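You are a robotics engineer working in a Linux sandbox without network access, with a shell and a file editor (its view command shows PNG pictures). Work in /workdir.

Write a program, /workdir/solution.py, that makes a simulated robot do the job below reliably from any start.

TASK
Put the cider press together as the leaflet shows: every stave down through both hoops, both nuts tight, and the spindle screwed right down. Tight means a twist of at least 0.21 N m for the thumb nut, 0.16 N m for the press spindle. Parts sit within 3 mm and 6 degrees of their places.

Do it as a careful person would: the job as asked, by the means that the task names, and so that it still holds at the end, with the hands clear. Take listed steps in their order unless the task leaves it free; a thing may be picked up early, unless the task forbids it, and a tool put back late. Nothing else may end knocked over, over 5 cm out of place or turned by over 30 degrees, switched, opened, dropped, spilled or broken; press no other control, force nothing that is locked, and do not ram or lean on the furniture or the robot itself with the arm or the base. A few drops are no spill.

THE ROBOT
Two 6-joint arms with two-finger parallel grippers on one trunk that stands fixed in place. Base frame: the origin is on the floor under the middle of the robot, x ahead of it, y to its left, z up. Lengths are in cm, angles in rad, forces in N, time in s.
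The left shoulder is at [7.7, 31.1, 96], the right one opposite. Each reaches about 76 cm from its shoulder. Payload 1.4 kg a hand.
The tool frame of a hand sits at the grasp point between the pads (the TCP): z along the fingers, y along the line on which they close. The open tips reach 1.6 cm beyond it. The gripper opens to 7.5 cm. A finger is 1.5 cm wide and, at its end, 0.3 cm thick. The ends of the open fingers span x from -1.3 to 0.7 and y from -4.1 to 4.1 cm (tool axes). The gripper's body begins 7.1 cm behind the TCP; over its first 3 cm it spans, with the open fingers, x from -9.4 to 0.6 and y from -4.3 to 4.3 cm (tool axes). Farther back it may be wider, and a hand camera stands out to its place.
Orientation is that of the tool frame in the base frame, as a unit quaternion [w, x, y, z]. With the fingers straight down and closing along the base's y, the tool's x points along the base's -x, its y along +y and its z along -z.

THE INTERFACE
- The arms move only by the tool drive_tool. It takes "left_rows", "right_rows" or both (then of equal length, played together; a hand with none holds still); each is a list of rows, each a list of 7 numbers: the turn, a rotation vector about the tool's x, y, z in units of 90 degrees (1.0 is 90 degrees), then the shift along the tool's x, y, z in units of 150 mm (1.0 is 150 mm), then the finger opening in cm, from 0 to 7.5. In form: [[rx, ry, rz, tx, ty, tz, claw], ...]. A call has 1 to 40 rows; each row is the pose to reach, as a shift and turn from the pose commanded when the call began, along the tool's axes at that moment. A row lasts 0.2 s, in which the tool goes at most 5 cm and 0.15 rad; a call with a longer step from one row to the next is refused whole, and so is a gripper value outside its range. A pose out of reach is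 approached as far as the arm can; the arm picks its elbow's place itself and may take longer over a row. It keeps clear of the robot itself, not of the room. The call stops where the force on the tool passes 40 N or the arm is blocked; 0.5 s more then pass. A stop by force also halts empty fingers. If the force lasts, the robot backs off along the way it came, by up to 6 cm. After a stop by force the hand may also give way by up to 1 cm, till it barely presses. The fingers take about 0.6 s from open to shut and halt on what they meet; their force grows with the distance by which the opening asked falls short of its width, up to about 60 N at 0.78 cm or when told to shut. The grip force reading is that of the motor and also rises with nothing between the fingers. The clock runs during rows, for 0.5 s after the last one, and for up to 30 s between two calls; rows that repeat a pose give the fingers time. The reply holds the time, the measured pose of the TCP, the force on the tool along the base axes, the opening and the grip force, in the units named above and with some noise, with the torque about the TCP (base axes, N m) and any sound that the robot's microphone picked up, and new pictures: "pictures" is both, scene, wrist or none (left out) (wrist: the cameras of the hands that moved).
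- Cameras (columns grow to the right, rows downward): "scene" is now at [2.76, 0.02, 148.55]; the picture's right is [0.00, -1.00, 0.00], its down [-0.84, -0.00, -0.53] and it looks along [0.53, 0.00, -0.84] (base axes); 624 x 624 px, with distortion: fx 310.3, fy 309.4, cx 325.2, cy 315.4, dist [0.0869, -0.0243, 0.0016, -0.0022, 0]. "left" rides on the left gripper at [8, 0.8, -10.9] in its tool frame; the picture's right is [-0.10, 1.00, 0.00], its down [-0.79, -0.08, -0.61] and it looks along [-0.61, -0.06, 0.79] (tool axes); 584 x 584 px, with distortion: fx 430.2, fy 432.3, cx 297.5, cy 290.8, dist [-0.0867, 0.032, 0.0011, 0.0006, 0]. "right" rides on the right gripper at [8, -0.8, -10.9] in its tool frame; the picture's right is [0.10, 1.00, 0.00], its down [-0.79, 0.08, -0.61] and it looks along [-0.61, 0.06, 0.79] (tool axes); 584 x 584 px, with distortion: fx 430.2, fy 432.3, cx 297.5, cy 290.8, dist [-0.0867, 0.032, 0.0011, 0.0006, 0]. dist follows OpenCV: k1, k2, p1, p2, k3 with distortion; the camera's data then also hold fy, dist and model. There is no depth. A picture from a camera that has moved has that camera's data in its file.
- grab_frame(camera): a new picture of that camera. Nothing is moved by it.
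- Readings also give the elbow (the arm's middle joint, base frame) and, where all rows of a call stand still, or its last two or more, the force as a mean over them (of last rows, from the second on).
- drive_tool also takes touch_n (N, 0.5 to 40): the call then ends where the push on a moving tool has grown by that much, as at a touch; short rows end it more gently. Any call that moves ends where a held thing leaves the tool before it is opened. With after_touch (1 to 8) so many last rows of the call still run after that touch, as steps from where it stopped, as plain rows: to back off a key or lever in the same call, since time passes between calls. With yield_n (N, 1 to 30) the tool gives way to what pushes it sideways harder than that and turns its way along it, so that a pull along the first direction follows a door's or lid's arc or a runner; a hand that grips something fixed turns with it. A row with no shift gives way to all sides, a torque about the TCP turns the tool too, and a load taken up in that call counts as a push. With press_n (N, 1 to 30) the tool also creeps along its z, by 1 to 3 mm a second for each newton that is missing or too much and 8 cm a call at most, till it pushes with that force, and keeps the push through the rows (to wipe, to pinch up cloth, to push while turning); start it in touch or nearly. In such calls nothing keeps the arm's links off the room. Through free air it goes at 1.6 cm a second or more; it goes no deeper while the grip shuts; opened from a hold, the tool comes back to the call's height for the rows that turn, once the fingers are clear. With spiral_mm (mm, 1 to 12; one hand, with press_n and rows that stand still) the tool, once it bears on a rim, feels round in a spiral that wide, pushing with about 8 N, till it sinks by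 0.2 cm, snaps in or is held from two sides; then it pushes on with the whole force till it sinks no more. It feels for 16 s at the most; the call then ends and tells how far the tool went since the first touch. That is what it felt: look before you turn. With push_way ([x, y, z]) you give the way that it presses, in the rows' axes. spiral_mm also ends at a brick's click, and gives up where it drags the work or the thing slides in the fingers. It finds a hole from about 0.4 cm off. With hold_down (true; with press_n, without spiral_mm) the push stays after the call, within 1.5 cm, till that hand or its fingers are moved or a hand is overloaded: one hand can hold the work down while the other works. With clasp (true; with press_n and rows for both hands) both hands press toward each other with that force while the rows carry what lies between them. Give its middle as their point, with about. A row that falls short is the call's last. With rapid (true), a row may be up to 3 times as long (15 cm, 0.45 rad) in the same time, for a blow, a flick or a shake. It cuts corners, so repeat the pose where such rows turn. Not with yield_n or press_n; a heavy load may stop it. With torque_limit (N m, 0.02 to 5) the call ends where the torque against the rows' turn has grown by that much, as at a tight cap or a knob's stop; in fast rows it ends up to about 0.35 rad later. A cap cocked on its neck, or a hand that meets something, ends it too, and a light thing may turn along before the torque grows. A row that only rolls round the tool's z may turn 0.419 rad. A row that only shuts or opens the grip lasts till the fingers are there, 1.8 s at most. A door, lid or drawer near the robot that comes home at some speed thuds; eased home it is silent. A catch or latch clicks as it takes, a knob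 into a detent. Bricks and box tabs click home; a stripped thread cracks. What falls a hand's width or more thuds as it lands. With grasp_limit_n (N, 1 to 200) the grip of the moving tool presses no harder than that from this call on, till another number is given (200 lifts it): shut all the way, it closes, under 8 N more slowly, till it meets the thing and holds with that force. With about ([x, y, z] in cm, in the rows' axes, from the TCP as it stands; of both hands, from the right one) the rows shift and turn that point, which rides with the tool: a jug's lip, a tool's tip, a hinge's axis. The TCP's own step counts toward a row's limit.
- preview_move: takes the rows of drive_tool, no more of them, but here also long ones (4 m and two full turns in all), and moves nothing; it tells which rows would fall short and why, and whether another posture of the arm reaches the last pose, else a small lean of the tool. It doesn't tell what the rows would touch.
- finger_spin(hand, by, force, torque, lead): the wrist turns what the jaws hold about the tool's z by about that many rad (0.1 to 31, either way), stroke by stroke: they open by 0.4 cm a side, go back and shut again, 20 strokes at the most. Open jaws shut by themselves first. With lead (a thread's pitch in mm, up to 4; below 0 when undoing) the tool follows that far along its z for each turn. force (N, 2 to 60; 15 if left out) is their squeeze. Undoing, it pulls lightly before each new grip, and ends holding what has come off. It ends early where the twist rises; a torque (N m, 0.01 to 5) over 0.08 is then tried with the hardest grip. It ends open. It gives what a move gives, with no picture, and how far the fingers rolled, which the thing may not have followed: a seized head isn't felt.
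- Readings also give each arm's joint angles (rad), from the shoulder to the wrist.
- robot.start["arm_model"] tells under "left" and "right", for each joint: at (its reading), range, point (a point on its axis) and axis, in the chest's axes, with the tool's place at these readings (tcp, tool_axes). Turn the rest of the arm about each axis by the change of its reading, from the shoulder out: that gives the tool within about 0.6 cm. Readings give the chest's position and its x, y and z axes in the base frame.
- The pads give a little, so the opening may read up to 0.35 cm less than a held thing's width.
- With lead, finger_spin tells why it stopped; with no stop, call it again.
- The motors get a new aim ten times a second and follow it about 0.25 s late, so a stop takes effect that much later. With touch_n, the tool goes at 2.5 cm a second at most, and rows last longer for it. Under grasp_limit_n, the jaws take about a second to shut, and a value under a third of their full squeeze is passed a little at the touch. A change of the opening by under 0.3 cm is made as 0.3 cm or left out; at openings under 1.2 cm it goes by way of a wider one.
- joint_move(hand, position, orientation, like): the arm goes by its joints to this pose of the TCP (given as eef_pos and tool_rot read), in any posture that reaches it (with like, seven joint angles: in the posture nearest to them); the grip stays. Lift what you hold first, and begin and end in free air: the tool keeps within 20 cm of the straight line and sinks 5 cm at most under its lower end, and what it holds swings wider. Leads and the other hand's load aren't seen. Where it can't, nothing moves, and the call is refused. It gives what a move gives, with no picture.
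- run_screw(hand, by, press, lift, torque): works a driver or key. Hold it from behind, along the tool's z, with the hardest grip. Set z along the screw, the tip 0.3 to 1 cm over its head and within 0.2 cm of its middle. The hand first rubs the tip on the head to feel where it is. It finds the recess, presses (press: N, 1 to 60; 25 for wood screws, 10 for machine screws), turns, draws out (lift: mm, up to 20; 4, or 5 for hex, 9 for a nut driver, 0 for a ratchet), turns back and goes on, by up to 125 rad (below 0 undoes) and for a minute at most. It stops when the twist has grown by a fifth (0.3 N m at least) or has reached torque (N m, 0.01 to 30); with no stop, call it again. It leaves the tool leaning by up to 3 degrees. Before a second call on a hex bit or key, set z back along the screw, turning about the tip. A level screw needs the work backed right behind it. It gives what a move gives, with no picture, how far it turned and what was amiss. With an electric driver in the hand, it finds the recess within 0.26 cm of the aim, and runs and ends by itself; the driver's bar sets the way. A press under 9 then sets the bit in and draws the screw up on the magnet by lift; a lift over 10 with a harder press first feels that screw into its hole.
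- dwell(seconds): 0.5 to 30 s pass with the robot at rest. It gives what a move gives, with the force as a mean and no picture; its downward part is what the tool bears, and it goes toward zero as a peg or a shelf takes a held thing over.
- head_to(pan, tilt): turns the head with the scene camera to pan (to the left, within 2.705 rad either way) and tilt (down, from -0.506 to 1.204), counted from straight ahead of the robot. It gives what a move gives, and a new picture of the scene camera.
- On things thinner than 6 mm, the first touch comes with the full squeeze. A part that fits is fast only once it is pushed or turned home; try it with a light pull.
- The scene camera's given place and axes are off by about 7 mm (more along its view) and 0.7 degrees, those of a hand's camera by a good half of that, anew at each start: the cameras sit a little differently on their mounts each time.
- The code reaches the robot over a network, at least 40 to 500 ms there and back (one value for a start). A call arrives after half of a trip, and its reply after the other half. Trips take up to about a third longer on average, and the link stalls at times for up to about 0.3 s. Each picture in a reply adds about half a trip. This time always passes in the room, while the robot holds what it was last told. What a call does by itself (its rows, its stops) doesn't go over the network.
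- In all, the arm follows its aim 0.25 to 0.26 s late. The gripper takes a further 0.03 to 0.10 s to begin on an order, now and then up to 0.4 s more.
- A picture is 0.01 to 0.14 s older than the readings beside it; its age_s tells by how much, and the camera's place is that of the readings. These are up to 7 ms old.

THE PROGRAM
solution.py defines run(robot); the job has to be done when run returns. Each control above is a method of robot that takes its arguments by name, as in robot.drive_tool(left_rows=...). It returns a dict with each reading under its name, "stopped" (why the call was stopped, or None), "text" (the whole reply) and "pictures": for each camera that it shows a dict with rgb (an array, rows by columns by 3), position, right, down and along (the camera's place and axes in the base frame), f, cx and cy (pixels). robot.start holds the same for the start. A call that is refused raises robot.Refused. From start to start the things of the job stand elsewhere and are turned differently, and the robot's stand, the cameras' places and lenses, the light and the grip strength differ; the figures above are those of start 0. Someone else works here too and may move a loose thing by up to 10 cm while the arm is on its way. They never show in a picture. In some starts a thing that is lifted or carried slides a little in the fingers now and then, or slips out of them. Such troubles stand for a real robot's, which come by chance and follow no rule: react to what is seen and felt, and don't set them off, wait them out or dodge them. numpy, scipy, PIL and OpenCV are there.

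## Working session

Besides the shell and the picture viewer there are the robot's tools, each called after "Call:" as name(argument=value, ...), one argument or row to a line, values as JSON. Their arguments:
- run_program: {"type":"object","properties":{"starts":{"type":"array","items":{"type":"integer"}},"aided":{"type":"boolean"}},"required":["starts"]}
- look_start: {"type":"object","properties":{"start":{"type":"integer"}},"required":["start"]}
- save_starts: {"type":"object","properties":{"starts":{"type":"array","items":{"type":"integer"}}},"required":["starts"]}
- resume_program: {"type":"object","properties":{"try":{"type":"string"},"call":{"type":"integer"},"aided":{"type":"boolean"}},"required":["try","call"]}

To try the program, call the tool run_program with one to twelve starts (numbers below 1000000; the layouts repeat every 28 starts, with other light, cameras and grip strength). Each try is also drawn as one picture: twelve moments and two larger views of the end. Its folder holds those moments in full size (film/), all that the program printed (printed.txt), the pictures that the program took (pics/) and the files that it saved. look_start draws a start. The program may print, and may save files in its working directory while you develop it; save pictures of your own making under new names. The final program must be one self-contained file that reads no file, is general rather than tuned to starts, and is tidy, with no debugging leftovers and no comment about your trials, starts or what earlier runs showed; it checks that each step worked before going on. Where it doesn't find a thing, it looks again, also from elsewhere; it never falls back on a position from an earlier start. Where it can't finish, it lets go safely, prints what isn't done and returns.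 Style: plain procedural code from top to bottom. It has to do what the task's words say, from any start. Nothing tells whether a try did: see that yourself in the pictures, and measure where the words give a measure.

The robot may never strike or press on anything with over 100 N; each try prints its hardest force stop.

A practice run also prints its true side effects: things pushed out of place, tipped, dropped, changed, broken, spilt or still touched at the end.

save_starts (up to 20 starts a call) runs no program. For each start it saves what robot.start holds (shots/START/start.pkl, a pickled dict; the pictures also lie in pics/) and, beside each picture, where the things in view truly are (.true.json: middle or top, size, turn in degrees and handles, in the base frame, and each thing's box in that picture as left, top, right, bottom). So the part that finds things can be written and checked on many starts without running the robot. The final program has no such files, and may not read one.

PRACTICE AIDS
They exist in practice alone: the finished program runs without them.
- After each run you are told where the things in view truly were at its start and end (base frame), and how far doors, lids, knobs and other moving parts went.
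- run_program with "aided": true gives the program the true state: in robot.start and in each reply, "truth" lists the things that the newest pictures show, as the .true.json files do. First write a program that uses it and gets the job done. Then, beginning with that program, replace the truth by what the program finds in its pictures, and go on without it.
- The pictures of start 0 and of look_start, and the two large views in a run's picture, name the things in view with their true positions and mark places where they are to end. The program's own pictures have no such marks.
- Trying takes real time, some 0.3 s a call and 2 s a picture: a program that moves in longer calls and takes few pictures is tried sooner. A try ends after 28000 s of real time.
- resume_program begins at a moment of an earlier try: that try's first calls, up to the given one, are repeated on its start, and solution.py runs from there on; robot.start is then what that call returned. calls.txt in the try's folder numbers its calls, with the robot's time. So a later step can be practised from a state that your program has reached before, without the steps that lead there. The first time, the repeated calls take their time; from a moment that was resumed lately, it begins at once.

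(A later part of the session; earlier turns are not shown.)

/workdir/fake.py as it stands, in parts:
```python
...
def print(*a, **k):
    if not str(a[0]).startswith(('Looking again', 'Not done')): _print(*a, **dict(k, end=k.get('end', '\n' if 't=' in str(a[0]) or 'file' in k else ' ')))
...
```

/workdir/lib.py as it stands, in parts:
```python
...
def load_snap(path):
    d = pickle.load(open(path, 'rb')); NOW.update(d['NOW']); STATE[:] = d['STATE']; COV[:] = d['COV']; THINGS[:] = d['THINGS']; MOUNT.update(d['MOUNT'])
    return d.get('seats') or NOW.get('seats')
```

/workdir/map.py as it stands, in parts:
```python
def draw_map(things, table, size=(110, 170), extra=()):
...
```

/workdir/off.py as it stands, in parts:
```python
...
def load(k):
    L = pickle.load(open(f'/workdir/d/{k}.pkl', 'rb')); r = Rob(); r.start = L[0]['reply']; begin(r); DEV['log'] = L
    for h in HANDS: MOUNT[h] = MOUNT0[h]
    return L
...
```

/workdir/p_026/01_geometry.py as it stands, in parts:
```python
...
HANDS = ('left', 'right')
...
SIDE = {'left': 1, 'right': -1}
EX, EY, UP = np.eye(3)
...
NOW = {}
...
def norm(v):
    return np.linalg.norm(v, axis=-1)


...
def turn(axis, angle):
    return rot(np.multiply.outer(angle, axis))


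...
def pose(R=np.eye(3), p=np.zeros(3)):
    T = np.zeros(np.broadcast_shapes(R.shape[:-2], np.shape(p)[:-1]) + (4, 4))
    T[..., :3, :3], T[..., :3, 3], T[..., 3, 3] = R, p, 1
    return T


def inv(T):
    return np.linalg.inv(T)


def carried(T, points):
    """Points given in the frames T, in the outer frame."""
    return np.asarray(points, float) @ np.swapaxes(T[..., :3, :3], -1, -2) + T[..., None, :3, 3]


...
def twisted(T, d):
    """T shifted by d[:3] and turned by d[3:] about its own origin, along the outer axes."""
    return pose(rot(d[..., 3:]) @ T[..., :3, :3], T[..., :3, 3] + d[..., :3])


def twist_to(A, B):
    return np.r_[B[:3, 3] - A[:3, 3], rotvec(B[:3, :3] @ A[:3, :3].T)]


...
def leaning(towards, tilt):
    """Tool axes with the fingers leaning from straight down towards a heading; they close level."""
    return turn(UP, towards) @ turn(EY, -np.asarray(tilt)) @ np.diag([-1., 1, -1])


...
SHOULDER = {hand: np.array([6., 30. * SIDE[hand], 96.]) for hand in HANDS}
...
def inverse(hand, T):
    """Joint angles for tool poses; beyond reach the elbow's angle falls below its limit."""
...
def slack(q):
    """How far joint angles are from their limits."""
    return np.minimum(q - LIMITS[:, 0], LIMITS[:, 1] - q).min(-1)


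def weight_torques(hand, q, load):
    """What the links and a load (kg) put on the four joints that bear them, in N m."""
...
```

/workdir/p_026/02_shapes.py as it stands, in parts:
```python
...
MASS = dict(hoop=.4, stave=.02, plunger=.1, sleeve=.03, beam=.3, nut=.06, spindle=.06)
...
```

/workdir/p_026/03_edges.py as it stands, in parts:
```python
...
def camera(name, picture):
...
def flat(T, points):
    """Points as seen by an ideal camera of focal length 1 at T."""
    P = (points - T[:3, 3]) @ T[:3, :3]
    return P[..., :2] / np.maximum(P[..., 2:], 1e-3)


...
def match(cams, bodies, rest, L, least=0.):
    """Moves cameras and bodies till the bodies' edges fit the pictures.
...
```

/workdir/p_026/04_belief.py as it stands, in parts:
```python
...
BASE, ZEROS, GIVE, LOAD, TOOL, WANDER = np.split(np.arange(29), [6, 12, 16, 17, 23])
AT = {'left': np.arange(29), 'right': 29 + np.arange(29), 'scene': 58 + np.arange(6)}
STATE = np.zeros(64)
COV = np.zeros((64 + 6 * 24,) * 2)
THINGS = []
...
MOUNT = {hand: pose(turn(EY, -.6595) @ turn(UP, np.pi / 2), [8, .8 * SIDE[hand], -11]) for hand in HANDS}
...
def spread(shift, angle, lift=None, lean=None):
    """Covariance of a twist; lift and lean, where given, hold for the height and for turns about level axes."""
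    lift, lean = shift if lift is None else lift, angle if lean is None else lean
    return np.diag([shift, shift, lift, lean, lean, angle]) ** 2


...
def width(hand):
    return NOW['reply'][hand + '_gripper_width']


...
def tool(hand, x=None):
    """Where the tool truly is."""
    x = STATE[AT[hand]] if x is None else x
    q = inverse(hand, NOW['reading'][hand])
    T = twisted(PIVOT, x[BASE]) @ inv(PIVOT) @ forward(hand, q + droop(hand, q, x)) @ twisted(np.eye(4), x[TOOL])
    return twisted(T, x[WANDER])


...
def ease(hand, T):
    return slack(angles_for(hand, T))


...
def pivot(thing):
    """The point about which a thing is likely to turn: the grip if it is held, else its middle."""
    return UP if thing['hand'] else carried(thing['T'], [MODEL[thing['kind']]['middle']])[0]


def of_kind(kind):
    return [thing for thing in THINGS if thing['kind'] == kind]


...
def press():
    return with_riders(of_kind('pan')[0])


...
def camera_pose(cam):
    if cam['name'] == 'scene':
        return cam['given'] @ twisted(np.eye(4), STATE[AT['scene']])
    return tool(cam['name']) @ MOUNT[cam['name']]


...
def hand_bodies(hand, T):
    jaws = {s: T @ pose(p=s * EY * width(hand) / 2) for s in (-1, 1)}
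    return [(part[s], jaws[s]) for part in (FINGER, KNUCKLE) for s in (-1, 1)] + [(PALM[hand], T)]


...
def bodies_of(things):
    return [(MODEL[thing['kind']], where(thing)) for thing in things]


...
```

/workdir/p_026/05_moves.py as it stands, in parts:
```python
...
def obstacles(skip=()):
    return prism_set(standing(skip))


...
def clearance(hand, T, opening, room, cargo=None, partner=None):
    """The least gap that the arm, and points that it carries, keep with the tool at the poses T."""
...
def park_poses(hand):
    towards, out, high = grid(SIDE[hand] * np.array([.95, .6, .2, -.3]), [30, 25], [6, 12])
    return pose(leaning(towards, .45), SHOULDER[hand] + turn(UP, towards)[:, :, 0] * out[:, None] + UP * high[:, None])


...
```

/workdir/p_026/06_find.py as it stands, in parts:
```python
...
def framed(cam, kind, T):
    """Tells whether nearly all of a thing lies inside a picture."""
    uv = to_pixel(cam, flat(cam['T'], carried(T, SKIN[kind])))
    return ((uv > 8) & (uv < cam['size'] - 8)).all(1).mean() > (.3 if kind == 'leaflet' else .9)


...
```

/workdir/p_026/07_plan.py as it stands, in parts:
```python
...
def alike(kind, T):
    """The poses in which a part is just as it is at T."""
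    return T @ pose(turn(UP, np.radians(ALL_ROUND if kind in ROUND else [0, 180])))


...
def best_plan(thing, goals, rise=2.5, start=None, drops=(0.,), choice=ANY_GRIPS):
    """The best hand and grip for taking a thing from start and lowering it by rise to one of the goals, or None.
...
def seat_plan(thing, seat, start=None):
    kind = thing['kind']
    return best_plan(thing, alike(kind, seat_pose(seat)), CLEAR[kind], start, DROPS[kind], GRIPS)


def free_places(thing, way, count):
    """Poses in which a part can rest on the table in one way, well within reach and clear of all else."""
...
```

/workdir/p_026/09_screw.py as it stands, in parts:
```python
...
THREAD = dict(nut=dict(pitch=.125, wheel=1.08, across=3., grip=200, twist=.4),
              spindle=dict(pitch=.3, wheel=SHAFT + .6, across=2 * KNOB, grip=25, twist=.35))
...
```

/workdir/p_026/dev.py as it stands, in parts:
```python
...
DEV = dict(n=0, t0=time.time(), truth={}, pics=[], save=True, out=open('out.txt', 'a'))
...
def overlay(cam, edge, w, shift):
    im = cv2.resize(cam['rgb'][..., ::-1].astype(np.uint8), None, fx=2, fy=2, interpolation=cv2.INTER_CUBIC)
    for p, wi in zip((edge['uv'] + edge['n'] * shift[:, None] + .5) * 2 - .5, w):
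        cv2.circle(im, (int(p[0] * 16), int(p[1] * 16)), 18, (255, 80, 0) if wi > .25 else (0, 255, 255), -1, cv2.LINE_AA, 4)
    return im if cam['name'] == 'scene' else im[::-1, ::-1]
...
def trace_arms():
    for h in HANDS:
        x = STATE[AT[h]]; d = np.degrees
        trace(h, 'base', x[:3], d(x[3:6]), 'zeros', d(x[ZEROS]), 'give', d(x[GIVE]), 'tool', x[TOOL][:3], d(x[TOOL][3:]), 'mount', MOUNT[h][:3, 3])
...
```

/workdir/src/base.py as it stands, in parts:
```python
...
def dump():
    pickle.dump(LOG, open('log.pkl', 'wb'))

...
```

```bash
cd /workdir && grep -vE "spot |truth-belief" runs/026_start119/out.txt | awk -F'[][ ]' '$2>=520' | cut -c1-170 | head -100
```

```text
[524 1286]   see130 r+l sle:97/0.78 pan:229/0.55 hoo:321/0.59 sta:21/0.53 sta:80/0.54 sta:116/0.50 sta:44/0.55 sta:91/0.49 sta:77/0.56 sta:74/0.48 plu:99/0.52 |u|=2.2
[527 1289]   see131 r+l sle:97/0.76 pan:226/0.59 hoo:343/0.54 sta:22/0.62 sta:84/0.54 sta:122/0.50 sta:57/0.55 sta:86/0.51 sta:72/0.54 sta:77/0.46 plu:106/0.55 |u|=1.7
[527 1289] over sleeve (0.15 9.43 0.01)
[528 1293] near sleeve (0.05 9.07 0.01)
[529 1296] felt sleeve (0.06 7.76 0.00) (1.90 1.60 0.60)
[531 1296]   see132 r+l sle:97/0.75 pan:207/0.61 hoo:364/0.53 sta:16/0.66 sta:82/0.53 sta:123/0.49 sta:100/0.56 sta:89/0.49 sta:68/0.55 sta:80/0.46 plu:118/0.50 |u|=1.4
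[531 1296] in sleeve (0.04 7.76 0.00) True
[532 1303] down sleeve (0.09 0.13 0.00) (0.50 1.30 0.40)
[536 1307]   see133 l+r sle:106/0.62 pan:221/0.51 hoo:608/0.61 sta:18/0.67 sta:73/0.61 sta:112/0.56 sta:130/0.46 sta:8/0.44 sta:155/0.56 sta:79/0.53 sta:62/0.51 sta:56/0.
[536 1307] SEATED sleeve True (0.03 0.03 0.01)
[536 1307] SNAPSHOT sleeve call 536 real 1831 cpu 186
[536 1307] RELAY beam left 0.44 [68.18 39.05 74.00] [62.81 49.06 74.00]
[538 1327]   see134 l bea:436/0.75 |u|=2.3
[539 1331] at grip beam [0.13 -0.03 0.20 -0.00 -0.01 -0.00] (-0.60 -0.60 2.70)
[540 1332] width 2.22 2.40 53.30
[543 1337]   see135 l bea:494/0.71 lea:57/0.41 spi:63/0.06 |u|=2.5
[547 1344]   see136 l bea:438/0.74 |u|=2.1
[547 1344] RELAY beam left 0.34 [62.64 49.16 74.00] [64.08 32.76 74.00]
[549 1361]   see137 l bea:451/0.76 |u|=2.0
[550 1365] at grip beam [0.23 -0.01 0.19 -0.00 -0.01 -0.00] (-3.60 -0.90 0.80)
[551 1366] width 2.22 2.40 54.30
[554 1371]   see138 l bea:507/0.70 lea:53/0.54 blo:97/0.69 |u|=1.4
[558 1378]   see139 l bea:488/0.75 |u|=1.7
[558 1378] RELAY beam left 0.25 [63.93 32.53 74.00] [64.08 32.29 74.00]
[560 1394]   see140 l bea:446/0.76 |u|=1.9
[561 1398] at grip beam [0.30 0.06 0.25 0.00 -0.01 -0.00] (-4.80 0.30 1.50)
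[562 1400] width 0.00 2.40 38.80
[566 1406]   see141 l lea:79/0.63 rac:106/0.71 blo:90/0.70 |u|=2.5
[568 1410]   see142 l lea:0/0.00 rac:89/0.75 blo:144/0.74 spi:31/0.10 |u|=1.3
[568 1410]   VIEWS 10 beam (left left) (((63.50 32.90 75.10) 0))
[568 1410]   see143 l bea:291/0.80 rac:89/0.75 blo:144/0.74 spi:31/0.10 |u|=0.4
[568 1410] RELAY beam left 0.16 [63.82 32.73 73.94] [65.02 39.44 74.00]
[570 1435]   see144 l bea:443/0.76 |u|=1.2
[571 1439] at grip beam [0.22 0.00 0.21 0.01 -0.01 0.00] (-4.20 -0.30 -0.10)
[572 1441] width 2.22 2.40 53.70
[575 1444]   see145 l bea:509/0.68 |u|=0.9
[579 1452]   see146 l bea:488/0.74 |u|=1.6
[579 1452] RELAY beam left 0.06 [64.81 39.29 74.00] [63.93 38.22 74.00]
[581 1467]   see147 l bea:445/0.76 |u|=2.5
[582 1471] at grip beam [0.23 0.05 0.34 0.00 -0.01 0.00] (-3.90 -0.50 0.40)
[583 1472] width 0.00 2.40 38.50
[587 1479]   see148 l lea:78/0.62 rac:106/0.73 blo:117/0.69 |u|=2.7
[589 1483]   see149 l lea:0/0.00 rac:95/0.74 blo:24/0.70 spi:44/0.60 |u|=1.6
[589 1483]   VIEWS 11 beam (left left) (((64.30 39.60 75.10) 0))
[589 1483]   see150 l bea:294/0.78 rac:95/0.75 blo:24/0.72 spi:44/0.63 |u|=0.6
[589 1483] RELAY beam left -0.10 [64.81 39.39 73.94] [65.16 34.10 74.00]
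[591 1505]   see151 l bea:445/0.76 |u|=1.9
[592 1509] at grip beam [0.21 0.13 0.33 0.00 -0.01 0.00] (-3.90 -0.30 0.30)
[593 1511] width 2.22 2.40 54.10
[596 1514]   see152 l bea:497/0.71 lea:70/0.59 blo:84/0.59 |u|=2.3
[600 1522]   see153 l bea:483/0.74 |u|=1.9
[600 1522] RELAY beam left -0.19 [64.83 34.29 74.00] [62.58 33.34 74.00]
[602 1536]   see154 l bea:422/0.78 |u|=2.5
[603 1540] at grip beam [0.23 0.02 0.29 -0.00 -0.01 -0.00] (-2.30 -1.20 0.50)
[604 1541] width 2.22 2.40 54.50
[607 1545]   see155 l bea:493/0.70 lea:51/0.55 rac:82/0.38 blo:67/0.62 |u|=1.8
[611 1552]   see156 l bea:348/0.75 |u|=1.7
[611 1552] RELAY beam left -0.24 [62.35 33.52 74.00] [62.64 42.27 74.00]
[613 1569]   see157 l bea:423/0.75 |u|=2.1
[614 1573] at grip beam [0.17 -0.03 0.30 -0.00 -0.01 0.00] (-3.20 0.30 0.30)
[615 1574] width 2.26 2.40 53.60
[618 1578]   see158 l bea:493/0.68 rac:28/0.77 |u|=1.5
[622 1586]   see159 l bea:451/0.74 |u|=1.3
[624 1606]   see160 l lea:0/0.00 rac:116/0.74 spi:68/0.60 |u|=1.8
[626 1610]   see161 l lea:100/0.64 rac:112/0.73 blo:63/0.64 spi:12/0.00 |u|=1.9
[626 1610]   VIEWS 12 beam (left left) (((61.80 42.50 75.10) 0))
[626 1610]   see162 l bea:298/0.79 lea:99/0.66 rac:112/0.74 blo:63/0.65 spi:12/0.00 |u|=0.8
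[626 1610] TROUBLE Traceback (most recent call last):
RuntimeError: I cannot reach to put in the beam
[628 1629] SNAPSHOT end call 628 real 2219 cpu 331
[628 1629] final stave (0.03 0.03 0.00)
[628 1629] final stave (0.01 0.02 0.00)
[628 1629] final stave (0.06 0.02 0.01)
[628 1629] final stave (0.00 0.01 0.00)
[628 1629] final stave (0.07 0.03 0.00)
[628 1629] final stave (0.03 0.02 0.00)
[628 1629] final stave (0.05 0.02 0.01)
[628 1629] final stave (0.02 0.01 0.00)
[628 1629] final stave (0.06 0.03 0.00)
[628 1629] final stave (0.05 0.02 0.01)
[628 1629] final hoop (0.05 0.05 0.00)
[628 1629] final plunger (0.09 0.09 0.00)
[628 1629] final sleeve (0.10 0.05 0.01)
[628 1629] final sleeve (0.03 0.03 0.01)
[628 1629] undone (beam not in place spindle not in place nut not in place nut not in place spindle not tight nut not tight nut not tight)
```

```bash
cd /workdir && grep -h "newkey.*reach" runs/0*/out.txt | cut -c1-220 | head -20; python - <<'E'
import cv2, numpy as np, glob
for r in ('138',):
    fs=sorted(glob.glob(f'/workdir/runs/026_start{r}/pics/*.png'))[3:16]
    print([f.split('/')[-1] for f in fs])
E
```

```text
[506 1181] newkey left hand out of reach, approached as far as the arm can row 8 (row 8: joint 4 at its end (1 is at the shoulder); short by 1.2 cm and 0.1
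[506 1184] newkey left hand out of reach, approached as far as the arm can row 26 (row 26: joint 4 at its end (1 is at the shoulder); short by 1.1 cm and 0
[551 1297] newkey left hand out of reach, approached as far as the arm can row 6 (row 6: joint 4 at its end (1 is at the shoulder); short by 0.8 cm and 0.0
[99 267] newkey right hand out of reach, approached as far as the arm can row 5 (row 5: the arm would meet the robot's body; short by 0.4 cm and 0.052 rad
[125 349] newkey left hand out of reach, approached as far as the arm can row 26 (row 26: the arm would meet the robot's body; short by 0.4 cm and 0.052 r
[129 363] newkey right hand out of reach, approached as far as the arm can row 8 (row 8: the arm would meet the robot's body; short by 1.2 cm and 0.017 rad
[74 205] newkey right hand out of reach, approached as far as the arm can row 2 (row 2: the arm would meet the other arm; short by 1.0 cm and 0.052 rad)
[50 122] newkey right hand out of reach, approached as far as the arm can row 25 (row 25: the arm would meet the other arm; short by 2.6 cm and 0.087 rad)
[124 380] newkey left hand out of reach, approached as far as the arm can row 18 (row 18: the arm would meet the other arm; short by 1.5 cm and 0.017 rad)
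[126 388] newkey right hand out of reach, approached as far as the arm can row 2 (row 2: the arm would meet the other arm; short by 0.7 cm and 0.0 rad)
[48 119] newkey right hand out of reach, approached as far as the arm can row 17 (row 17: the arm would meet the other arm; short by 1.3 cm and 0.0 rad)
[49 123] newkey left hand out of reach, approached as far as the arm can row 2 (row 2: the arm would meet the other arm; short by 0.9 cm and 0.0 rad)
[21 44] newkey right hand out of reach, approached as far as the arm can row 3 (row 3: joint 4 at its end (1 is at the shoulder); short by 1.0 cm and 0.0
['004_scene.png', '005_scene.png', '006_scene.png', '007_scene.png', '010_left.png', '012_left.png', '015_left.png', '017_left.png', '048_scene.png', '052_right.png', '054_left.png', '057_left.png', '060_left.png']
```

```bash
cd /workdir && OMP_NUM_THREADS=1 python - <<'E'
exec(open('lib.py').read())
load_snap('/workdir/runs/026_start138/snap_survey.pkl')
print(NOW['table'])
im = draw_map(THINGS, NOW['table'], (130,230))
ims=[cv2.imread(f'/workdir/runs/026_start138/pics/{n}_scene.png') for n in ('005','006','007')]
ims=[cv2.resize(i,(390,390),interpolation=cv2.INTER_AREA) for i in ims if i is not None]
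cv2.imwrite('/workdir/v/a.png', np.hstack([im]+ims[:2]))
for h in HANDS: print(h, clearance(h, park_poses(h), 7.5, obstacles()))
E
grep -vE "spot |truth-belief" runs/026_start138/out.txt | sed -n 3,10p | cut -c1-130
```

```text
(array([[1.00, -0.01, 0.00, 73.55],
       [0.01, 1.00, 0.00, 27.72],
       [0.00, 0.00, 1.00, 74.00],
       [0.00, 0.00, 0.00, 1.00]]), array([38.93, 63.43]))
left [3.00 3.00 3.00 3.00 3.00 3.00 3.00 3.00 3.00 3.00 3.00 3.00 3.00 3.00 3.00 3.00]
right [-12.60 -12.60 -12.86 -12.86 -11.44 -11.44 -10.89 -10.89 -1.85 -1.85 -0.82 -0.82 3.00 3.00 3.00 3.00]
[6 15]   see1 s lea:157/0.56 |u|=1.4
[8 24] newkey taken 
[8 24]   see2 l lea:157/0.42 pan:489/0.57 rac:61/0.73 sta:60/0.46 sta:68/0.40 sta:61/0.46 sta:69/0.48 sta:61/0.47 sta:70/0.44 sta:
[10 27]   see3 l lea:114/0.32 pan:546/0.57 hoo:783/0.53 plu:111/0.65 blo:10/0.74 nut:48/0.75 |u|=2.3
[12 30]   see4 l lea:76/0.59 pan:63/0.61 rac:161/0.75 sta:50/0.51 sta:59/0.45 sta:53/0.41 sta:66/0.41 sta:56/0.43 sta:62/0.41 sta:
[14 33]   see5 l lea:0/0.00 rac:120/0.78 sta:16/0.26 sta:41/0.40 sta:62/0.40 sta:48/0.41 sta:57/0.36 bea:8/0.71 |u|=0.5
[21 44] newkey right hand out of reach, approached as far as the arm can row 3 (row 3: joint 4 at its end (1 is at the shoulder); 
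[21 45] STOP (right) right hand out of reach, approached as far as the arm can ((1.70 -3.30 2.00))
```

View /workdir/v/a.png

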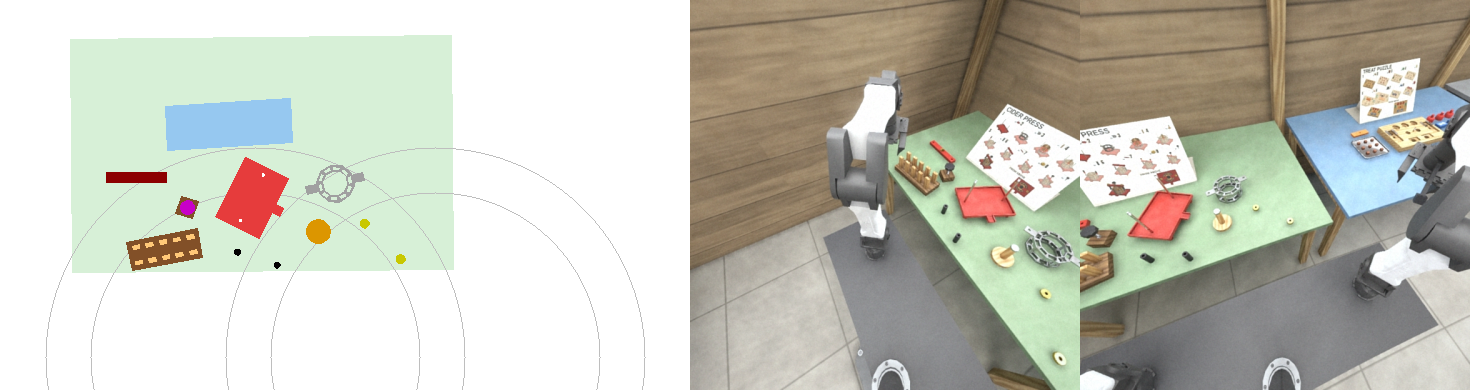

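```bash
cd /workdir && OMP_NUM_THREADS=1 python - <<'E'
exec(open('lib.py').read())
seats = load_snap('/workdir/runs/026_start119/snap_sleeve.pkl')
beam = of_kind('beam')[0]
import time
t=time.time()
P = free_places(beam, 0*EX, 400); print(len(P))
ok=[]
for T in P[:200]:
    a = seat_plan(beam, seats['beam'][0], T); b = best_plan(beam, alike('beam', T))
    ok.append((a is not None, b is not None))
ok=np.array(ok); print(ok.sum(0), (ok.all(1)).sum(), time.time()-t)
ims=[draw_map(THINGS, NOW['table'], (100,170), [('beam',T) for T in P[:200][m]]) for m in (np.arange(len(ok))<60, ok[:,0], ok[:,1])]
cv2.imwrite('/workdir/v/a.png', np.hstack(ims))
E
```

```text
67
[56  3] 0 6.619975328445435
```

View /workdir/v/a.png

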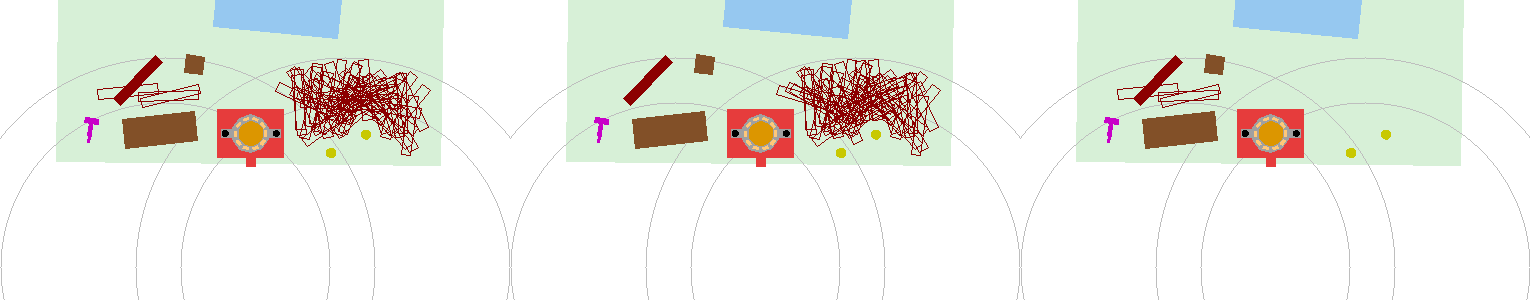

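```bash
cd /workdir && OMP_NUM_THREADS=1 python - <<'E'
exec(open('lib.py').read())
seats = load_snap('/workdir/runs/026_start126/snap_survey.pkl')
for t in THINGS:
    if t['kind'] in('nut','sleeve','beam','spindle','plunger','hoop'): print(t['kind'], t['T'][:3,3], [round(norm((t['T'][:3,3]-SHOULDER[h])[:2]),1) for h in HANDS])
cv2.imwrite('/workdir/v/a.png', draw_map(THINGS, NOW['table'], (110,190)))
for h in HANDS:
  for tilt in (50,53,55,57,60,65,70):
    out=[]
    for z in (75.8,76.2, 80):
        r=np.arange(60,82,.1); tw=-.3*SIDE[h]
        T=pose(leaning(tw,np.radians(tilt)), SHOULDER[h]*[1,1,0]+np.outer(r,turn(UP,tw)[:,0])+z*UP)
        e=ease(h,T); e0=slack(inverse(h,T)); out.append((round(r[e>.04].max(),1), round(r[e>.0].max(),1), round(r[e0>.0].max(),1)))
    print(h,tilt,[tuple(map(float,o)) for o in out])
import glob,pickle
# farthest parts in all layouts
far=[]
for k in range(28):
    th=pickle.load(open(f'/workdir/d_bak/things{k}.pkl','rb'))
    th=th[0] if isinstance(th,tuple) else th
    for t in th:
        if t['kind'] in MASS and not t['on']:
            d=min(norm((pivot(t)-SHOULDER[h])[:2]) for h in HANDS)
            if d>63: far.append((round(float(d),1),k,t['kind']))
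print(sorted(far)[::-1])
E
```

```text
hoop [65.85 -52.16 73.98] [np.float64(101.6), np.float64(63.8)]
beam [67.02 24.99 73.99] [np.float64(61.2), np.float64(82.1)]
plunger [46.51 -33.77 74.00] [np.float64(75.6), np.float64(40.7)]
spindle [71.85 -1.10 76.30] [np.float64(72.8), np.float64(71.9)]
sleeve [62.37 -38.50 74.01] [np.float64(88.7), np.float64(57.0)]
sleeve [49.67 -46.38 74.00] [np.float64(88.0), np.float64(46.6)]
nut [66.27 -67.95 74.00] [np.float64(115.0), np.float64(71.2)]
nut [42.35 -57.15 74.00] [np.float64(94.4), np.float64(45.4)]
left 50 [(67.6, 67.7, 68.9), (67.6, 67.7, 68.9), (67.6, 67.7, 68.9)]
left 53 [(68.5, 68.6, 69.9), (68.5, 68.7, 69.9), (68.6, 68.7, 69.9)]
left 55 [(69.1, 69.2, 70.4), (69.1, 69.2, 70.5), (69.2, 69.3, 70.5)]
left 57 [(69.7, 69.8, 71.0), (69.7, 69.8, 71.0), (69.8, 69.9, 71.1)]
left 60 [(70.4, 70.5, 71.8), (70.5, 70.6, 71.8), (70.7, 70.8, 72.0)]
left 65 [(71.5, 71.7, 72.9), (71.6, 71.7, 73.0), (71.9, 72.0, 73.3)]
left 70 [(72.4, 72.6, 73.8), (72.5, 72.6, 73.9), (73.0, 73.1, 74.3)]
right 50 [(67.5, 67.6, 68.9), (67.5, 67.6, 68.9), (67.5, 67.6, 68.9)]
right 53 [(68.4, 68.5, 69.9), (68.4, 68.5, 69.9), (68.5, 68.6, 69.9)]
right 55 [(69.0, 69.1, 70.4), (69.0, 69.1, 70.5), (69.1, 69.2, 70.5)]
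right 57 [(69.6, 69.7, 71.0), (69.6, 69.7, 71.0), (69.7, 69.8, 71.1)]
right 60 [(70.3, 70.5, 71.8), (70.4, 70.5, 71.8), (70.6, 70.7, 72.0)]
right 65 [(71.5, 71.6, 72.9), (71.5, 71.7, 73.0), (71.8, 72.0, 73.3)]
right 70 [(72.4, 72.5, 73.8), (72.5, 72.6, 73.9), (72.9, 73.0, 74.3)]
[(73.8, 4, 'sleeve'), (73.5, 14, 'spindle'), (72.4, 14, 'nut'), (71.1, 9, 'hoop'), (71.0, 1, 'sleeve'), (70.8, 26, 'beam'), (70.5, 7, 'spindle'), (69.9, 18, 'spindle'), (69.8, 20, 'hoop'), (69.5, 21, 'beam'), (69.5, 17, 'sleeve'), (68.5, 16, 'beam'), (68.5, 6, 'sleeve'), (68.1, 18, 'beam'), (67.9, 11, 'beam'), (67.6, 21, 'hoop'), (67.3, 16, 'spindle'), (66.8, 25, 'hoop'), (66.8, 25, 'beam'), (66.8, 1, 'beam'), (66.6, 20, 'spindle'), (66.4, 27, 'beam'), (65.9, 4, 'beam'), (65.7, 10, 'beam'), (65.5, 18, 'sleeve'), (65.1, 27, 'spindle'), (65.1, 14, 'hoop'), (65.1, 8, 'sleeve'), (64.7, 4, 'spindle'), (64.5, 8, 'spindle'), (64.5, 6, 'hoop'), (64.3, 12, 'spindle'), (64.3, 6, 'beam'), (64.3, 0, 'beam'), (63.3, 15, 'beam'), (63.2, 0, 'hoop')]
```

View /workdir/v/a.png

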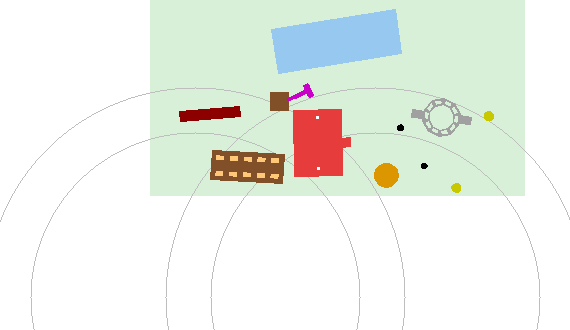

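```bash
cd /workdir && grep -vE "spot |truth-belief" runs/026_start112/out.txt | awk '/SNAPSHOT nut/{f=1} f' | cut -c1-120 | sed -E 's/(sta|sle|plu|hoo|bea):[0-9]+\/[0-9.]+ //g' | head -60; ls runs/026_start112/pics | grep png | tail -32 | tr '\n' ' '; cat runs/026_start112/pics/$(ls runs/026_start112/pics | grep json | tail -1)
```

```text
[613 1246] SNAPSHOT nut call 613 real 1902 cpu 152
[613 1246] STROKES nut left 140.00
[616 1254]   see150 l nut:107/0.58 pan:64/0.62 s
[619 1260]   see151 l nut:119/0.52 pan:73/0.55 s
[619 1260] gauge nut 0.76
[620 1266] turn nut 0.04 2.96 (-6.40 1.90 2.40)
[622 1275] turn nut 0.07 2.90 (4.60 0.30 6.30)
[624 1284] turn nut 0.07 2.90 (-5.00 1.50 -0.50)
[626 1287]   see152 l nut:118/0.50 pan:69/0.54 
[626 1287] gauge nut 0.61
[627 1293] turn nut 0.08 2.93 (-4.40 1.90 -0.60)
[629 1302] turn nut 0.10 2.87 (-2.60 -0.20 0.10)
[631 1310] turn nut 0.03 2.93 (-3.80 0.60 0.20)
[633 1313]   see153 l nut:117/0.54 pan:63/0.56 plu:35/0.27
[633 1313] gauge nut 0.46
[634 1320] turn nut 0.05 2.93 (-4.70 1.30 0.10)
[636 1328] turn nut 0.05 2.87 (-5.50 1.30 -0.20)
[638 1337] turn nut 0.05 2.93 (-5.00 1.00 0.40)
[640 1340]   see154 l nut:115/0.54 pan:59/0.56 
[640 1340] gauge nut 0.32
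[641 1346] turn nut 0.04 2.90 (-5.80 1.40 -1.10)
[643 1355] turn nut 0.04 2.87 (-6.80 2.10 0.10)
[645 1364] turn nut -0.01 2.93 (-3.60 0.90 1.90)
[647 1367]   see155 l nut:116/0.53 pan:56/0.58 
[647 1367] gauge nut 0.17
[648 1373] turn nut 0.06 2.90 (-6.20 2.10 0.50)
[650 1376]   see156 l nut:118/0.51 pan:54/0.59 bea:251/0.65
[650 1376] gauge nut 0.12
[652 1382] STROKES nut right 130.00
[655 1391]   see157 r nut:87/0.48 pan:71/0.48 s
[658 1397]   see158 r nut:114/0.51 pan:278/0.57 sta:44/0.46
[658 1397] gauge nut 0.75
[659 1403] turn nut 0.03 2.93 (-0.10 4.30 8.30)
[660 1403] SOUND {'heard': 'thud'}
[660 1403] newkey heard thud
[661 1413] turn nut 0.04 0.75 (-7.10 -1.10 4.80)
[663 1418] STROKES nut right 140.00
[665 1419]   see159 r nut:89/0.06 pan:17/0.60 s
[665 1419]   see160 r nut:88/0.09 pan:13/0.69 s
[668 1425]   see161 r nut:68/0.06 pan:231/0.53 s
[668 1425]   see162 r nut:69/0.21 pan:235/0.53 s
[668 1425] gauge nut 0.70
[669 1433] turn nut 0.06 0.75 (-3.10 -2.60 -0.40)
[671 1439] STROKES nut right 140.00
[673 1440]   see163 r nut:87/0.07 pan:14/0.61 s
[673 1440]   see164 r nut:87/0.10 pan:10/0.69 s
[676 1446]   see165 r nut:75/0.10 pan:232/0.52 s
[676 1446]   see166 r nut:77/0.23 pan:236/0.52 s
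[676 1446] gauge nut 0.70
[677 1454] turn nut 0.07 0.75 (-5.30 -3.30 0.20)
[679 1460] TROUBLE Traceback (most recent call last):
  File "solution.py", line 2195, in run
    assemble()
    ~~~~~~~~^^
  File "solution.py", line 2176, in assemble
    screw_home(second, True)
    ~~~~~~~~~~^^^^^^^^^^^^^^
  File "solution.py", line 1975, in screw_home
    raise RuntimeError('the ' + thing['kind'] + ' does not screw down tight')
RuntimeError: the nut does not screw down tight
616_right.png 618_right.png 625_right.png 626_left.png 628_right.png 629_left.png 635_right.png 636_left.png 640_left.png 641_right.png 643_right.png 649_right.png 650_left.png 652_right.png 653_left.png 658_right.png 659_left.png 663_left.png 664_right.png 668_left.png 671_left.png 678_left.png 685_left.png 693_left.png 700_left.png 703_left.png 709_right.png 712_right.png 719_right.png 722_right.png 727_right.png 730_right.png {"position": [53.54, -26.27, 94.05], "right": [-0.9946, -0.0979, 0.0324], "down": [0.0287, 0.0392, 0.9988], "along": [-0.099, 0.9944, -0.0362], "f": 430.2, "cx": 297.5, "cy": 290.8, "fy": 432.3, "dist": [-0.0867, 0.032, 0.0011, 0.0006, 0], "model": "radial", "age_s": 0.096}
```

```bash
cd /workdir && cat > t22.py <<'E'
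# free fit of camera poses in the screwing phase against the arm model
exec(open('lib.py').read())
import json
run, tag = sys.argv[1], sys.argv[2]
load_snap(f'/workdir/runs/{run}/snap_{tag}.pkl')
files = sorted(glob.glob(f'/workdir/runs/{run}/pics/*_left.json') + glob.glob(f'/workdir/runs/{run}/pics/*_right.json'))
def pic(f):
    d = json.load(open(f)); d['rgb'] = cv2.imread(f[:-4] + 'png')[..., ::-1]; return camera(f.split('_')[-1][:-5], d), d
given = {}
for h in HANDS:
    for f in files:
        if h in f.split('/')[-1]:
            d = json.load(open(f)); p = carried(inv(NOW['reading'][h]), [d['position']])[0]
            if norm(p - [8, .8 * SIDE[h], -10.9]) < .15 and (h not in given or 1): 
                c = pic(f)[0]; M = inv(NOW['reading'][h]) @ c['given']
                if abs(M[2, 2] - .79) < .01: given[h] = M; last = f
start = files.index(last)
for f in files[start - 1:start + int(sys.argv[3])]:
    cam, d = pic(f); h = cam['name']
    NOW['reading'][h] = cam['given'] @ inv(given[h]); STATE[AT[h][WANDER]] = 0
    cam['T'] = camera_pose(cam); group = [t for t in press() if t['kind'] not in THREAD]
    NOW['reply'][h + '_gripper_width'] = 4.6
    L = np.vstack([np.sqrt(spread(.35, .02))] + [np.zeros((6, 6))] * len(group))
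    u, told, points, worth = match([cam], bodies_of(group), lambda cam, T: hand_bodies(h, T @ inv(MOUNT[h]))[:5], L)
    T = twisted(cam['T'], L[:6] @ u) @ inv(MOUNT[h]); q = inverse(h, NOW['reading'][h])
    print(f.split('/')[-1][:9], 'q', np.degrees(q).round(), 'tcp err', twist_to(tool(h), T)[:3], 'dq', np.degrees(inverse(h, T) - inverse(h, tool(h))).round(1), 'w %.2f' % (points @ worth / points.sum()), points.sum(), 'age', d['age_s'], 'tq', weight_torques(h, q, 0.)[2:])
E
OMP_NUM_THREADS=1 python t22.py 026_start112 nut 20 | sed 's/\.00//g'
```

```text
663_left. q [-36 14 101 6 16 11] tcp err [-0.03 0.01 0.09] dq [-0.10 -0.10 -0.20 0.40 -0.40 -0.10] w 0.65 361 age 0.094 tq [1.18 -0.07]
664_right q [18 33 67 57 -8 -12] tcp err [-0.12 0.01 0.05] dq [0.10 -0.40 0.60 -0.30 0 -0] w 0.54 1642 age 0.088 tq [0.56 0.06]
668_left. q [-30 18 92 24 -2 -2] tcp err [0.11 -0.11 0.01] dq [0 0.30 -0.40 0.10 0.20 0.10] w 0.57 1166 age 0.09 tq [0.99 0.01]
671_left. q [-39 52 40 75 -41 -78] tcp err [0.16 0.13 0.05] dq [0.20 0.10 -0.20 -0.10 -0.10 0.20] w 0.56 633 age 0.093 tq [0.28 0.31]
678_left. q [-39 53 41 74 -41 -78] tcp err [0.16 0.16 0.05] dq [0.20 0 -0.10 -0.10 -0.10 0.20] w 0.55 677 age 0.12 tq [0.27 0.31]
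685_left. q [-39 52 42 73 -41 -78] tcp err [0.17 0.16 0.04] dq [0.20 0 -0.10 -0.20 -0.10 0.20] w 0.53 711 age 0.092 tq [0.27 0.32]
693_left. q [-39 53 40 75 -41 -79] tcp err [0.18 0.17 0.01] dq [0.30 -0 0 -0.30 -0 0.30] w 0.52 749 age 0.111 tq [0.26 0.32]
700_left. q [-39 52 43 73 -41 -79] tcp err [0.17 0.17 0.04] dq [0.20 -0.10 0.10 -0.30 -0.10 0.20] w 0.53 742 age 0.111 tq [0.27 0.32]
703_left. q [-39 53 42 74 -41 -79] tcp err [0.15 0.20 -0.03] dq [0.30 -0.10 0.30 -0.40 -0 0.20] w 0.51 779 age 0.096 tq [0.26 0.32]
709_right q [21 22 88 35 2 4] tcp err [-0.04 0.02 0.07] dq [0.10 -0.20 0.20 -0.10 0 -0] w 0.52 1364 age 0.11 tq [0.79 -0.01]
712_right q [12 47 52 70 -38 -63] tcp err [0.85 -0.03 -0.33] dq [-0.40 2.80 -4 1.80 -0.60 -0.70] w 0.52 1539 age 0.117 tq [0.25 0.29]
719_right q [20 14 106 16 -2 -0] tcp err [0.04 0.08 -0.02] dq [0.10 0.20 -0.20 0 0 -0] w 0.52 1239 age 0.096 tq [0.97 0.01]
722_right q [9 53 45 80 -50 -79] tcp err [1.16 0.01 -0.51] dq [-0.40 4.50 -6.60 3.20 -0.50 -0.80] w 0.53 1184 age 0.091 tq [0.04 0.38]
727_right q [20 14 106 15 -2 -0] tcp err [0.03 0.01 0] dq [-0 0.10 -0.10 0 -0 -0.10] w 0.52 1222 age 0.088 tq [0.98 0.01]
730_right q [9 54 44 81 -50 -79] tcp err [1.18 -0.01 -0.53] dq [-0.40 4.60 -6.90 3.30 -0.50 -0.80] w 0.53 1177 age 0.096 tq [0.04 0.38]
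```

```bash
cd /workdir && cat >> t22.py <<'E'
    if len(sys.argv) > 4 and f.split('/')[-1][:3] in sys.argv[4:]:
        cams_, edges, w, shift = DEV['match']; DEV.setdefault('ims', []).append(cv2.resize(overlay(cams_[0], edges[0], w, shift), (700, 700), interpolation=cv2.INTER_AREA))
        print('   rot err', np.degrees(twist_to(tool(h), T)[3:]), 'cam err', twist_to(cam['T'], T @ MOUNT[h])[:3], 'cam at', cam['T'][:3, 3])
if len(sys.argv) > 4: cv2.imwrite('/workdir/v/a.png', np.hstack(DEV['ims']))
E
OMP_NUM_THREADS=1 python t22.py 026_start112 nut 20 712 722 | grep -A1 -E "^7(12|22)"; OMP_NUM_THREADS=1 python - <<'E'
exec(open('/workdir/lib.py').read())
load_snap('/workdir/runs/026_start112/snap_nut.pkl'); trace_arms()
print(np.degrees(np.sqrt(np.diag(COV))[AT['right']][ZEROS]))
print(of_kind('pan')[0]['T'])
E
```

```text
712_right q [12.00 47.00 52.00 70.00 -38.00 -63.00] tcp err [0.85 -0.03 -0.33] dq [-0.40 2.80 -4.00 1.80 -0.60 -0.70] w 0.52 1539 age 0.117 tq [0.25 0.29]
   rot err [0.35 0.32 0.25] cam err [0.92 -0.06 -0.41] cam at [51.05 -25.03 96.33]
--
722_right q [9.00 53.00 45.00 80.00 -50.00 -79.00] tcp err [1.16 0.01 -0.51] dq [-0.40 4.50 -6.60 3.20 -0.50 -0.80] w 0.53 1184 age 0.091 tq [0.04 0.38]
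   rot err [0.33 0.49 0.21] cam err [1.21 0.01 -0.61] cam at [53.15 -25.48 93.84]
[0 1246] left base [-0.08 0.03 0.11] [0.18 -0.72 -1.45] zeros [2.46 0.47 -0.42 3.61 1.79 1.16] give [0.03 0.05 0.47 1.37] tool [-0.04 -0.02 0.00] [0.11 0.01 0.02] mount [7.62 1.02 -10.61]
[0 1246] right base [-1.36 -0.35 0.86] [-0.05 -0.85 -1.33] zeros [2.03 -0.66 0.82 -6.60 -0.06 -0.93] give [0.10 0.13 -0.04 0.82] tool [0.02 0.04 -0.16] [0.19 0.22 -0.03] mount [8.59 -0.88 -11.14]
[0.29 0.22 0.29 0.15 0.06 0.23]
[[0.07 1.00 -0.00 51.60]
 [-1.00 0.07 -0.00 -2.17]
 [-0.00 0.00 1.00 73.91]
 [0.00 0.00 0.00 1.00]]
```

View /workdir/v/a.png

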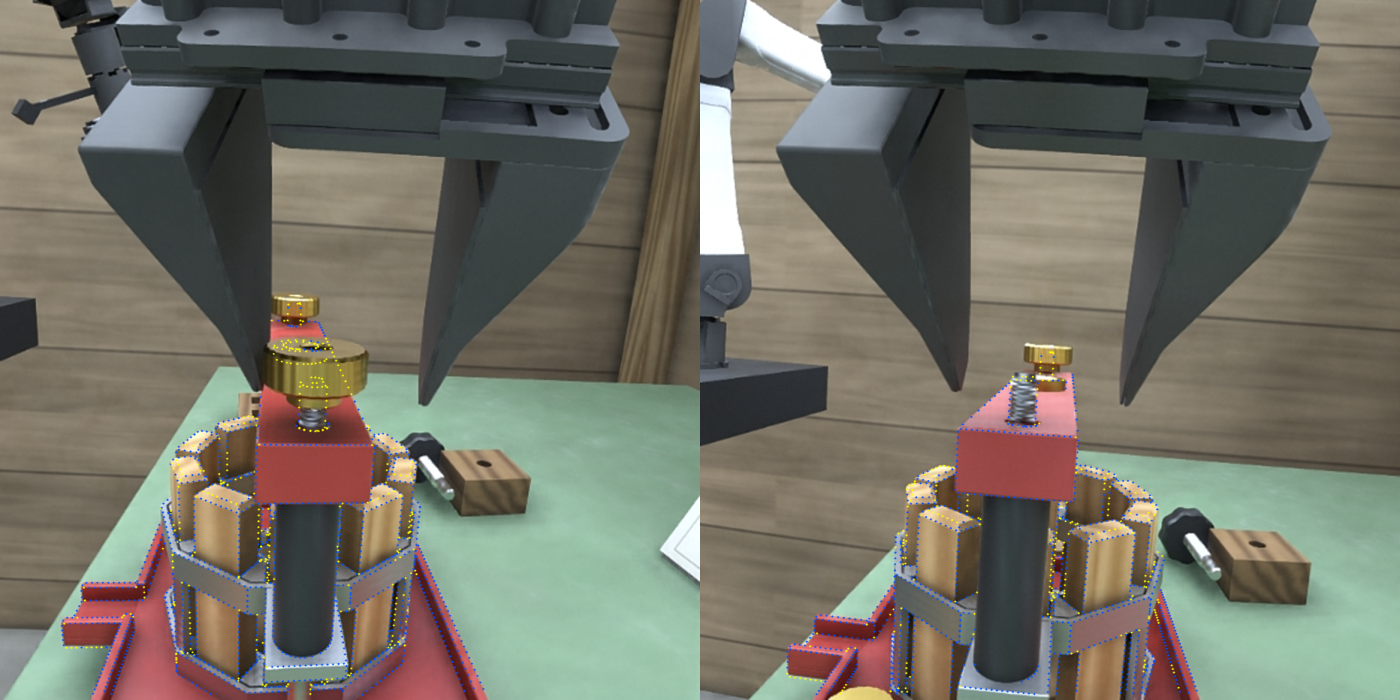

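```bash
cd /workdir && cat > t23.py <<'E'
# free fits of all hand pictures of a run against the press -> d/free_<run>.pkl
exec(open('lib.py').read())
import json
run = sys.argv[1]
files = sorted(glob.glob(f'/workdir/runs/{run}/pics/*_left.json') + glob.glob(f'/workdir/runs/{run}/pics/*_right.json'))
meta = [json.load(open(f)) for f in files]
def pic(i):
    d = dict(meta[i]); d['rgb'] = cv2.imread(files[i][:-4] + 'png')[..., ::-1]; return camera(files[i].split('_')[-1][:-5], d)
def at_snapshot(tag):
    load_snap(f'/workdir/runs/{run}/snap_{tag}.pkl'); given, idx = {}, {}
    for i, (f, d) in enumerate(zip(files, meta)):
        h = f.split('_')[-1][:-5]
        if norm(carried(inv(NOW['reading'][h]), [d['position']])[0] - [8, .8 * SIDE[h], -10.9]) < .1:
            M = inv(NOW['reading'][h]) @ pic(i)['given']
            if abs(M[2, 2] - .79) < .01: given[h] = M; idx[h] = i
    return given, max(idx.values())
tags = [t for t in ('hoop', 'stave', 'plunger', 'sleeve', 'beam', 'nut') if os.path.exists(f'/workdir/runs/{run}/snap_{t}.pkl')]
marks = [at_snapshot(t) for t in tags]; given = marks[0][0]; out = []
for k, tag in enumerate(tags):
    load_snap(f'/workdir/runs/{run}/snap_{tag}.pkl'); P = of_kind('pan')[0]['T']
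    group = [t for t in press() if t['kind'] not in THREAD]
    for i in range(marks[k][1] + 1, marks[k + 1][1] + 1 if k + 1 < len(tags) else len(files)):
        cam = pic(i); h = cam['name']
        NOW['reading'][h] = cam['given'] @ inv(given[h]); STATE[AT[h][WANDER]] = 0; cam['T'] = camera_pose(cam)
        if not framed(cam, 'hoop', of_kind('hoop')[0]['T']) and norm(flat(cam['T'], P[:3, 3] + 8 * UP)) > .7: continue
        NOW['reply'][h + '_gripper_width'] = 3
        S = np.sqrt(spread(.5, .025)); L = np.vstack([S] + [np.zeros((6, 6))] * len(group))
        u, told, points, worth = match([cam], bodies_of(group), lambda cam, T: hand_bodies(h, T @ inv(MOUNT[h]))[:5], L)
        w = points @ worth / max(points.sum(), 1)
        if points.sum() > 300 and w > .33:
            out.append(dict(i=i, tag=tag, hand=h, read=NOW['reading'][h], C=inv(P) @ twisted(cam['T'], S @ u), P=P, cam=twisted(cam['T'], S @ u), info=inv(S) @ told @ inv(S), w=w, n=points.sum(), mount=MOUNT[h], u=S @ u))
pickle.dump(out, open(f'/workdir/d/free_{run}.pkl', 'wb')); print(run, len(out), [sum(o['hand'] == h for o in out) for h in HANDS])
E
export OMP_NUM_THREADS=1; printf '%s\n' 112 121 138 119 126 117 | xargs -P 2 -I{} python t23.py 026_start{}
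```

```text
Traceback (most recent call last):
  File "/workdir/t23.py", line 18, in <module>
    marks = [at_snapshot(t) for t in tags]; given = marks[0][0]; out = []
             ~~~~~~~~~~~^^^
  File "/workdir/t23.py", line 16, in at_snapshot
    return given, max(idx.values())
                  ~~~^^^^^^^^^^^^^^
ValueError: max() iterable argument is empty
Traceback (most recent call last):
  File "/workdir/t23.py", line 18, in <module>
    marks = [at_snapshot(t) for t in tags]; given = marks[0][0]; out = []
             ~~~~~~~~~~~^^^
  File "/workdir/t23.py", line 16, in at_snapshot
    return given, max(idx.values())
                  ~~~^^^^^^^^^^^^^^
ValueError: max() iterable argument is empty
Traceback (most recent call last):
  File "/workdir/t23.py", line 18, in <module>
    marks = [at_snapshot(t) for t in tags]; given = marks[0][0]; out = []
             ~~~~~~~~~~~^^^
  File "/workdir/t23.py", line 16, in at_snapshot
    return given, max(idx.values())
                  ~~~^^^^^^^^^^^^^^
ValueError: max() iterable argument is empty
Traceback (most recent call last):
  File "/workdir/t23.py", line 18, in <module>
    marks = [at_snapshot(t) for t in tags]; given = marks[0][0]; out = []
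             ~~~~~~~~~~~^^^
  File "/workdir/t23.py", line 16, in at_snapshot
    return given, max(idx.values())
                  ~~~^^^^^^^^^^^^^^
ValueError: max() iterable argument is empty
Traceback (most recent call last):
  File "/workdir/t23.py", line 18, in <module>
    marks = [at_snapshot(t) for t in tags]; given = marks[0][0]; out = []
             ~~~~~~~~~~~^^^
  File "/workdir/t23.py", line 16, in at_snapshot
    return given, max(idx.values())
                  ~~~^^^^^^^^^^^^^^
ValueError: max() iterable argument is empty
Traceback (most recent call last):
  File "/workdir/t23.py", line 18, in <module>
    marks = [at_snapshot(t) for t in tags]; given = marks[0][0]; out = []
             ~~~~~~~~~~~^^^
  File "/workdir/t23.py", line 16, in at_snapshot
    return given, max(idx.values())
                  ~~~^^^^^^^^^^^^^^
ValueError: max() iterable argument is empty
```

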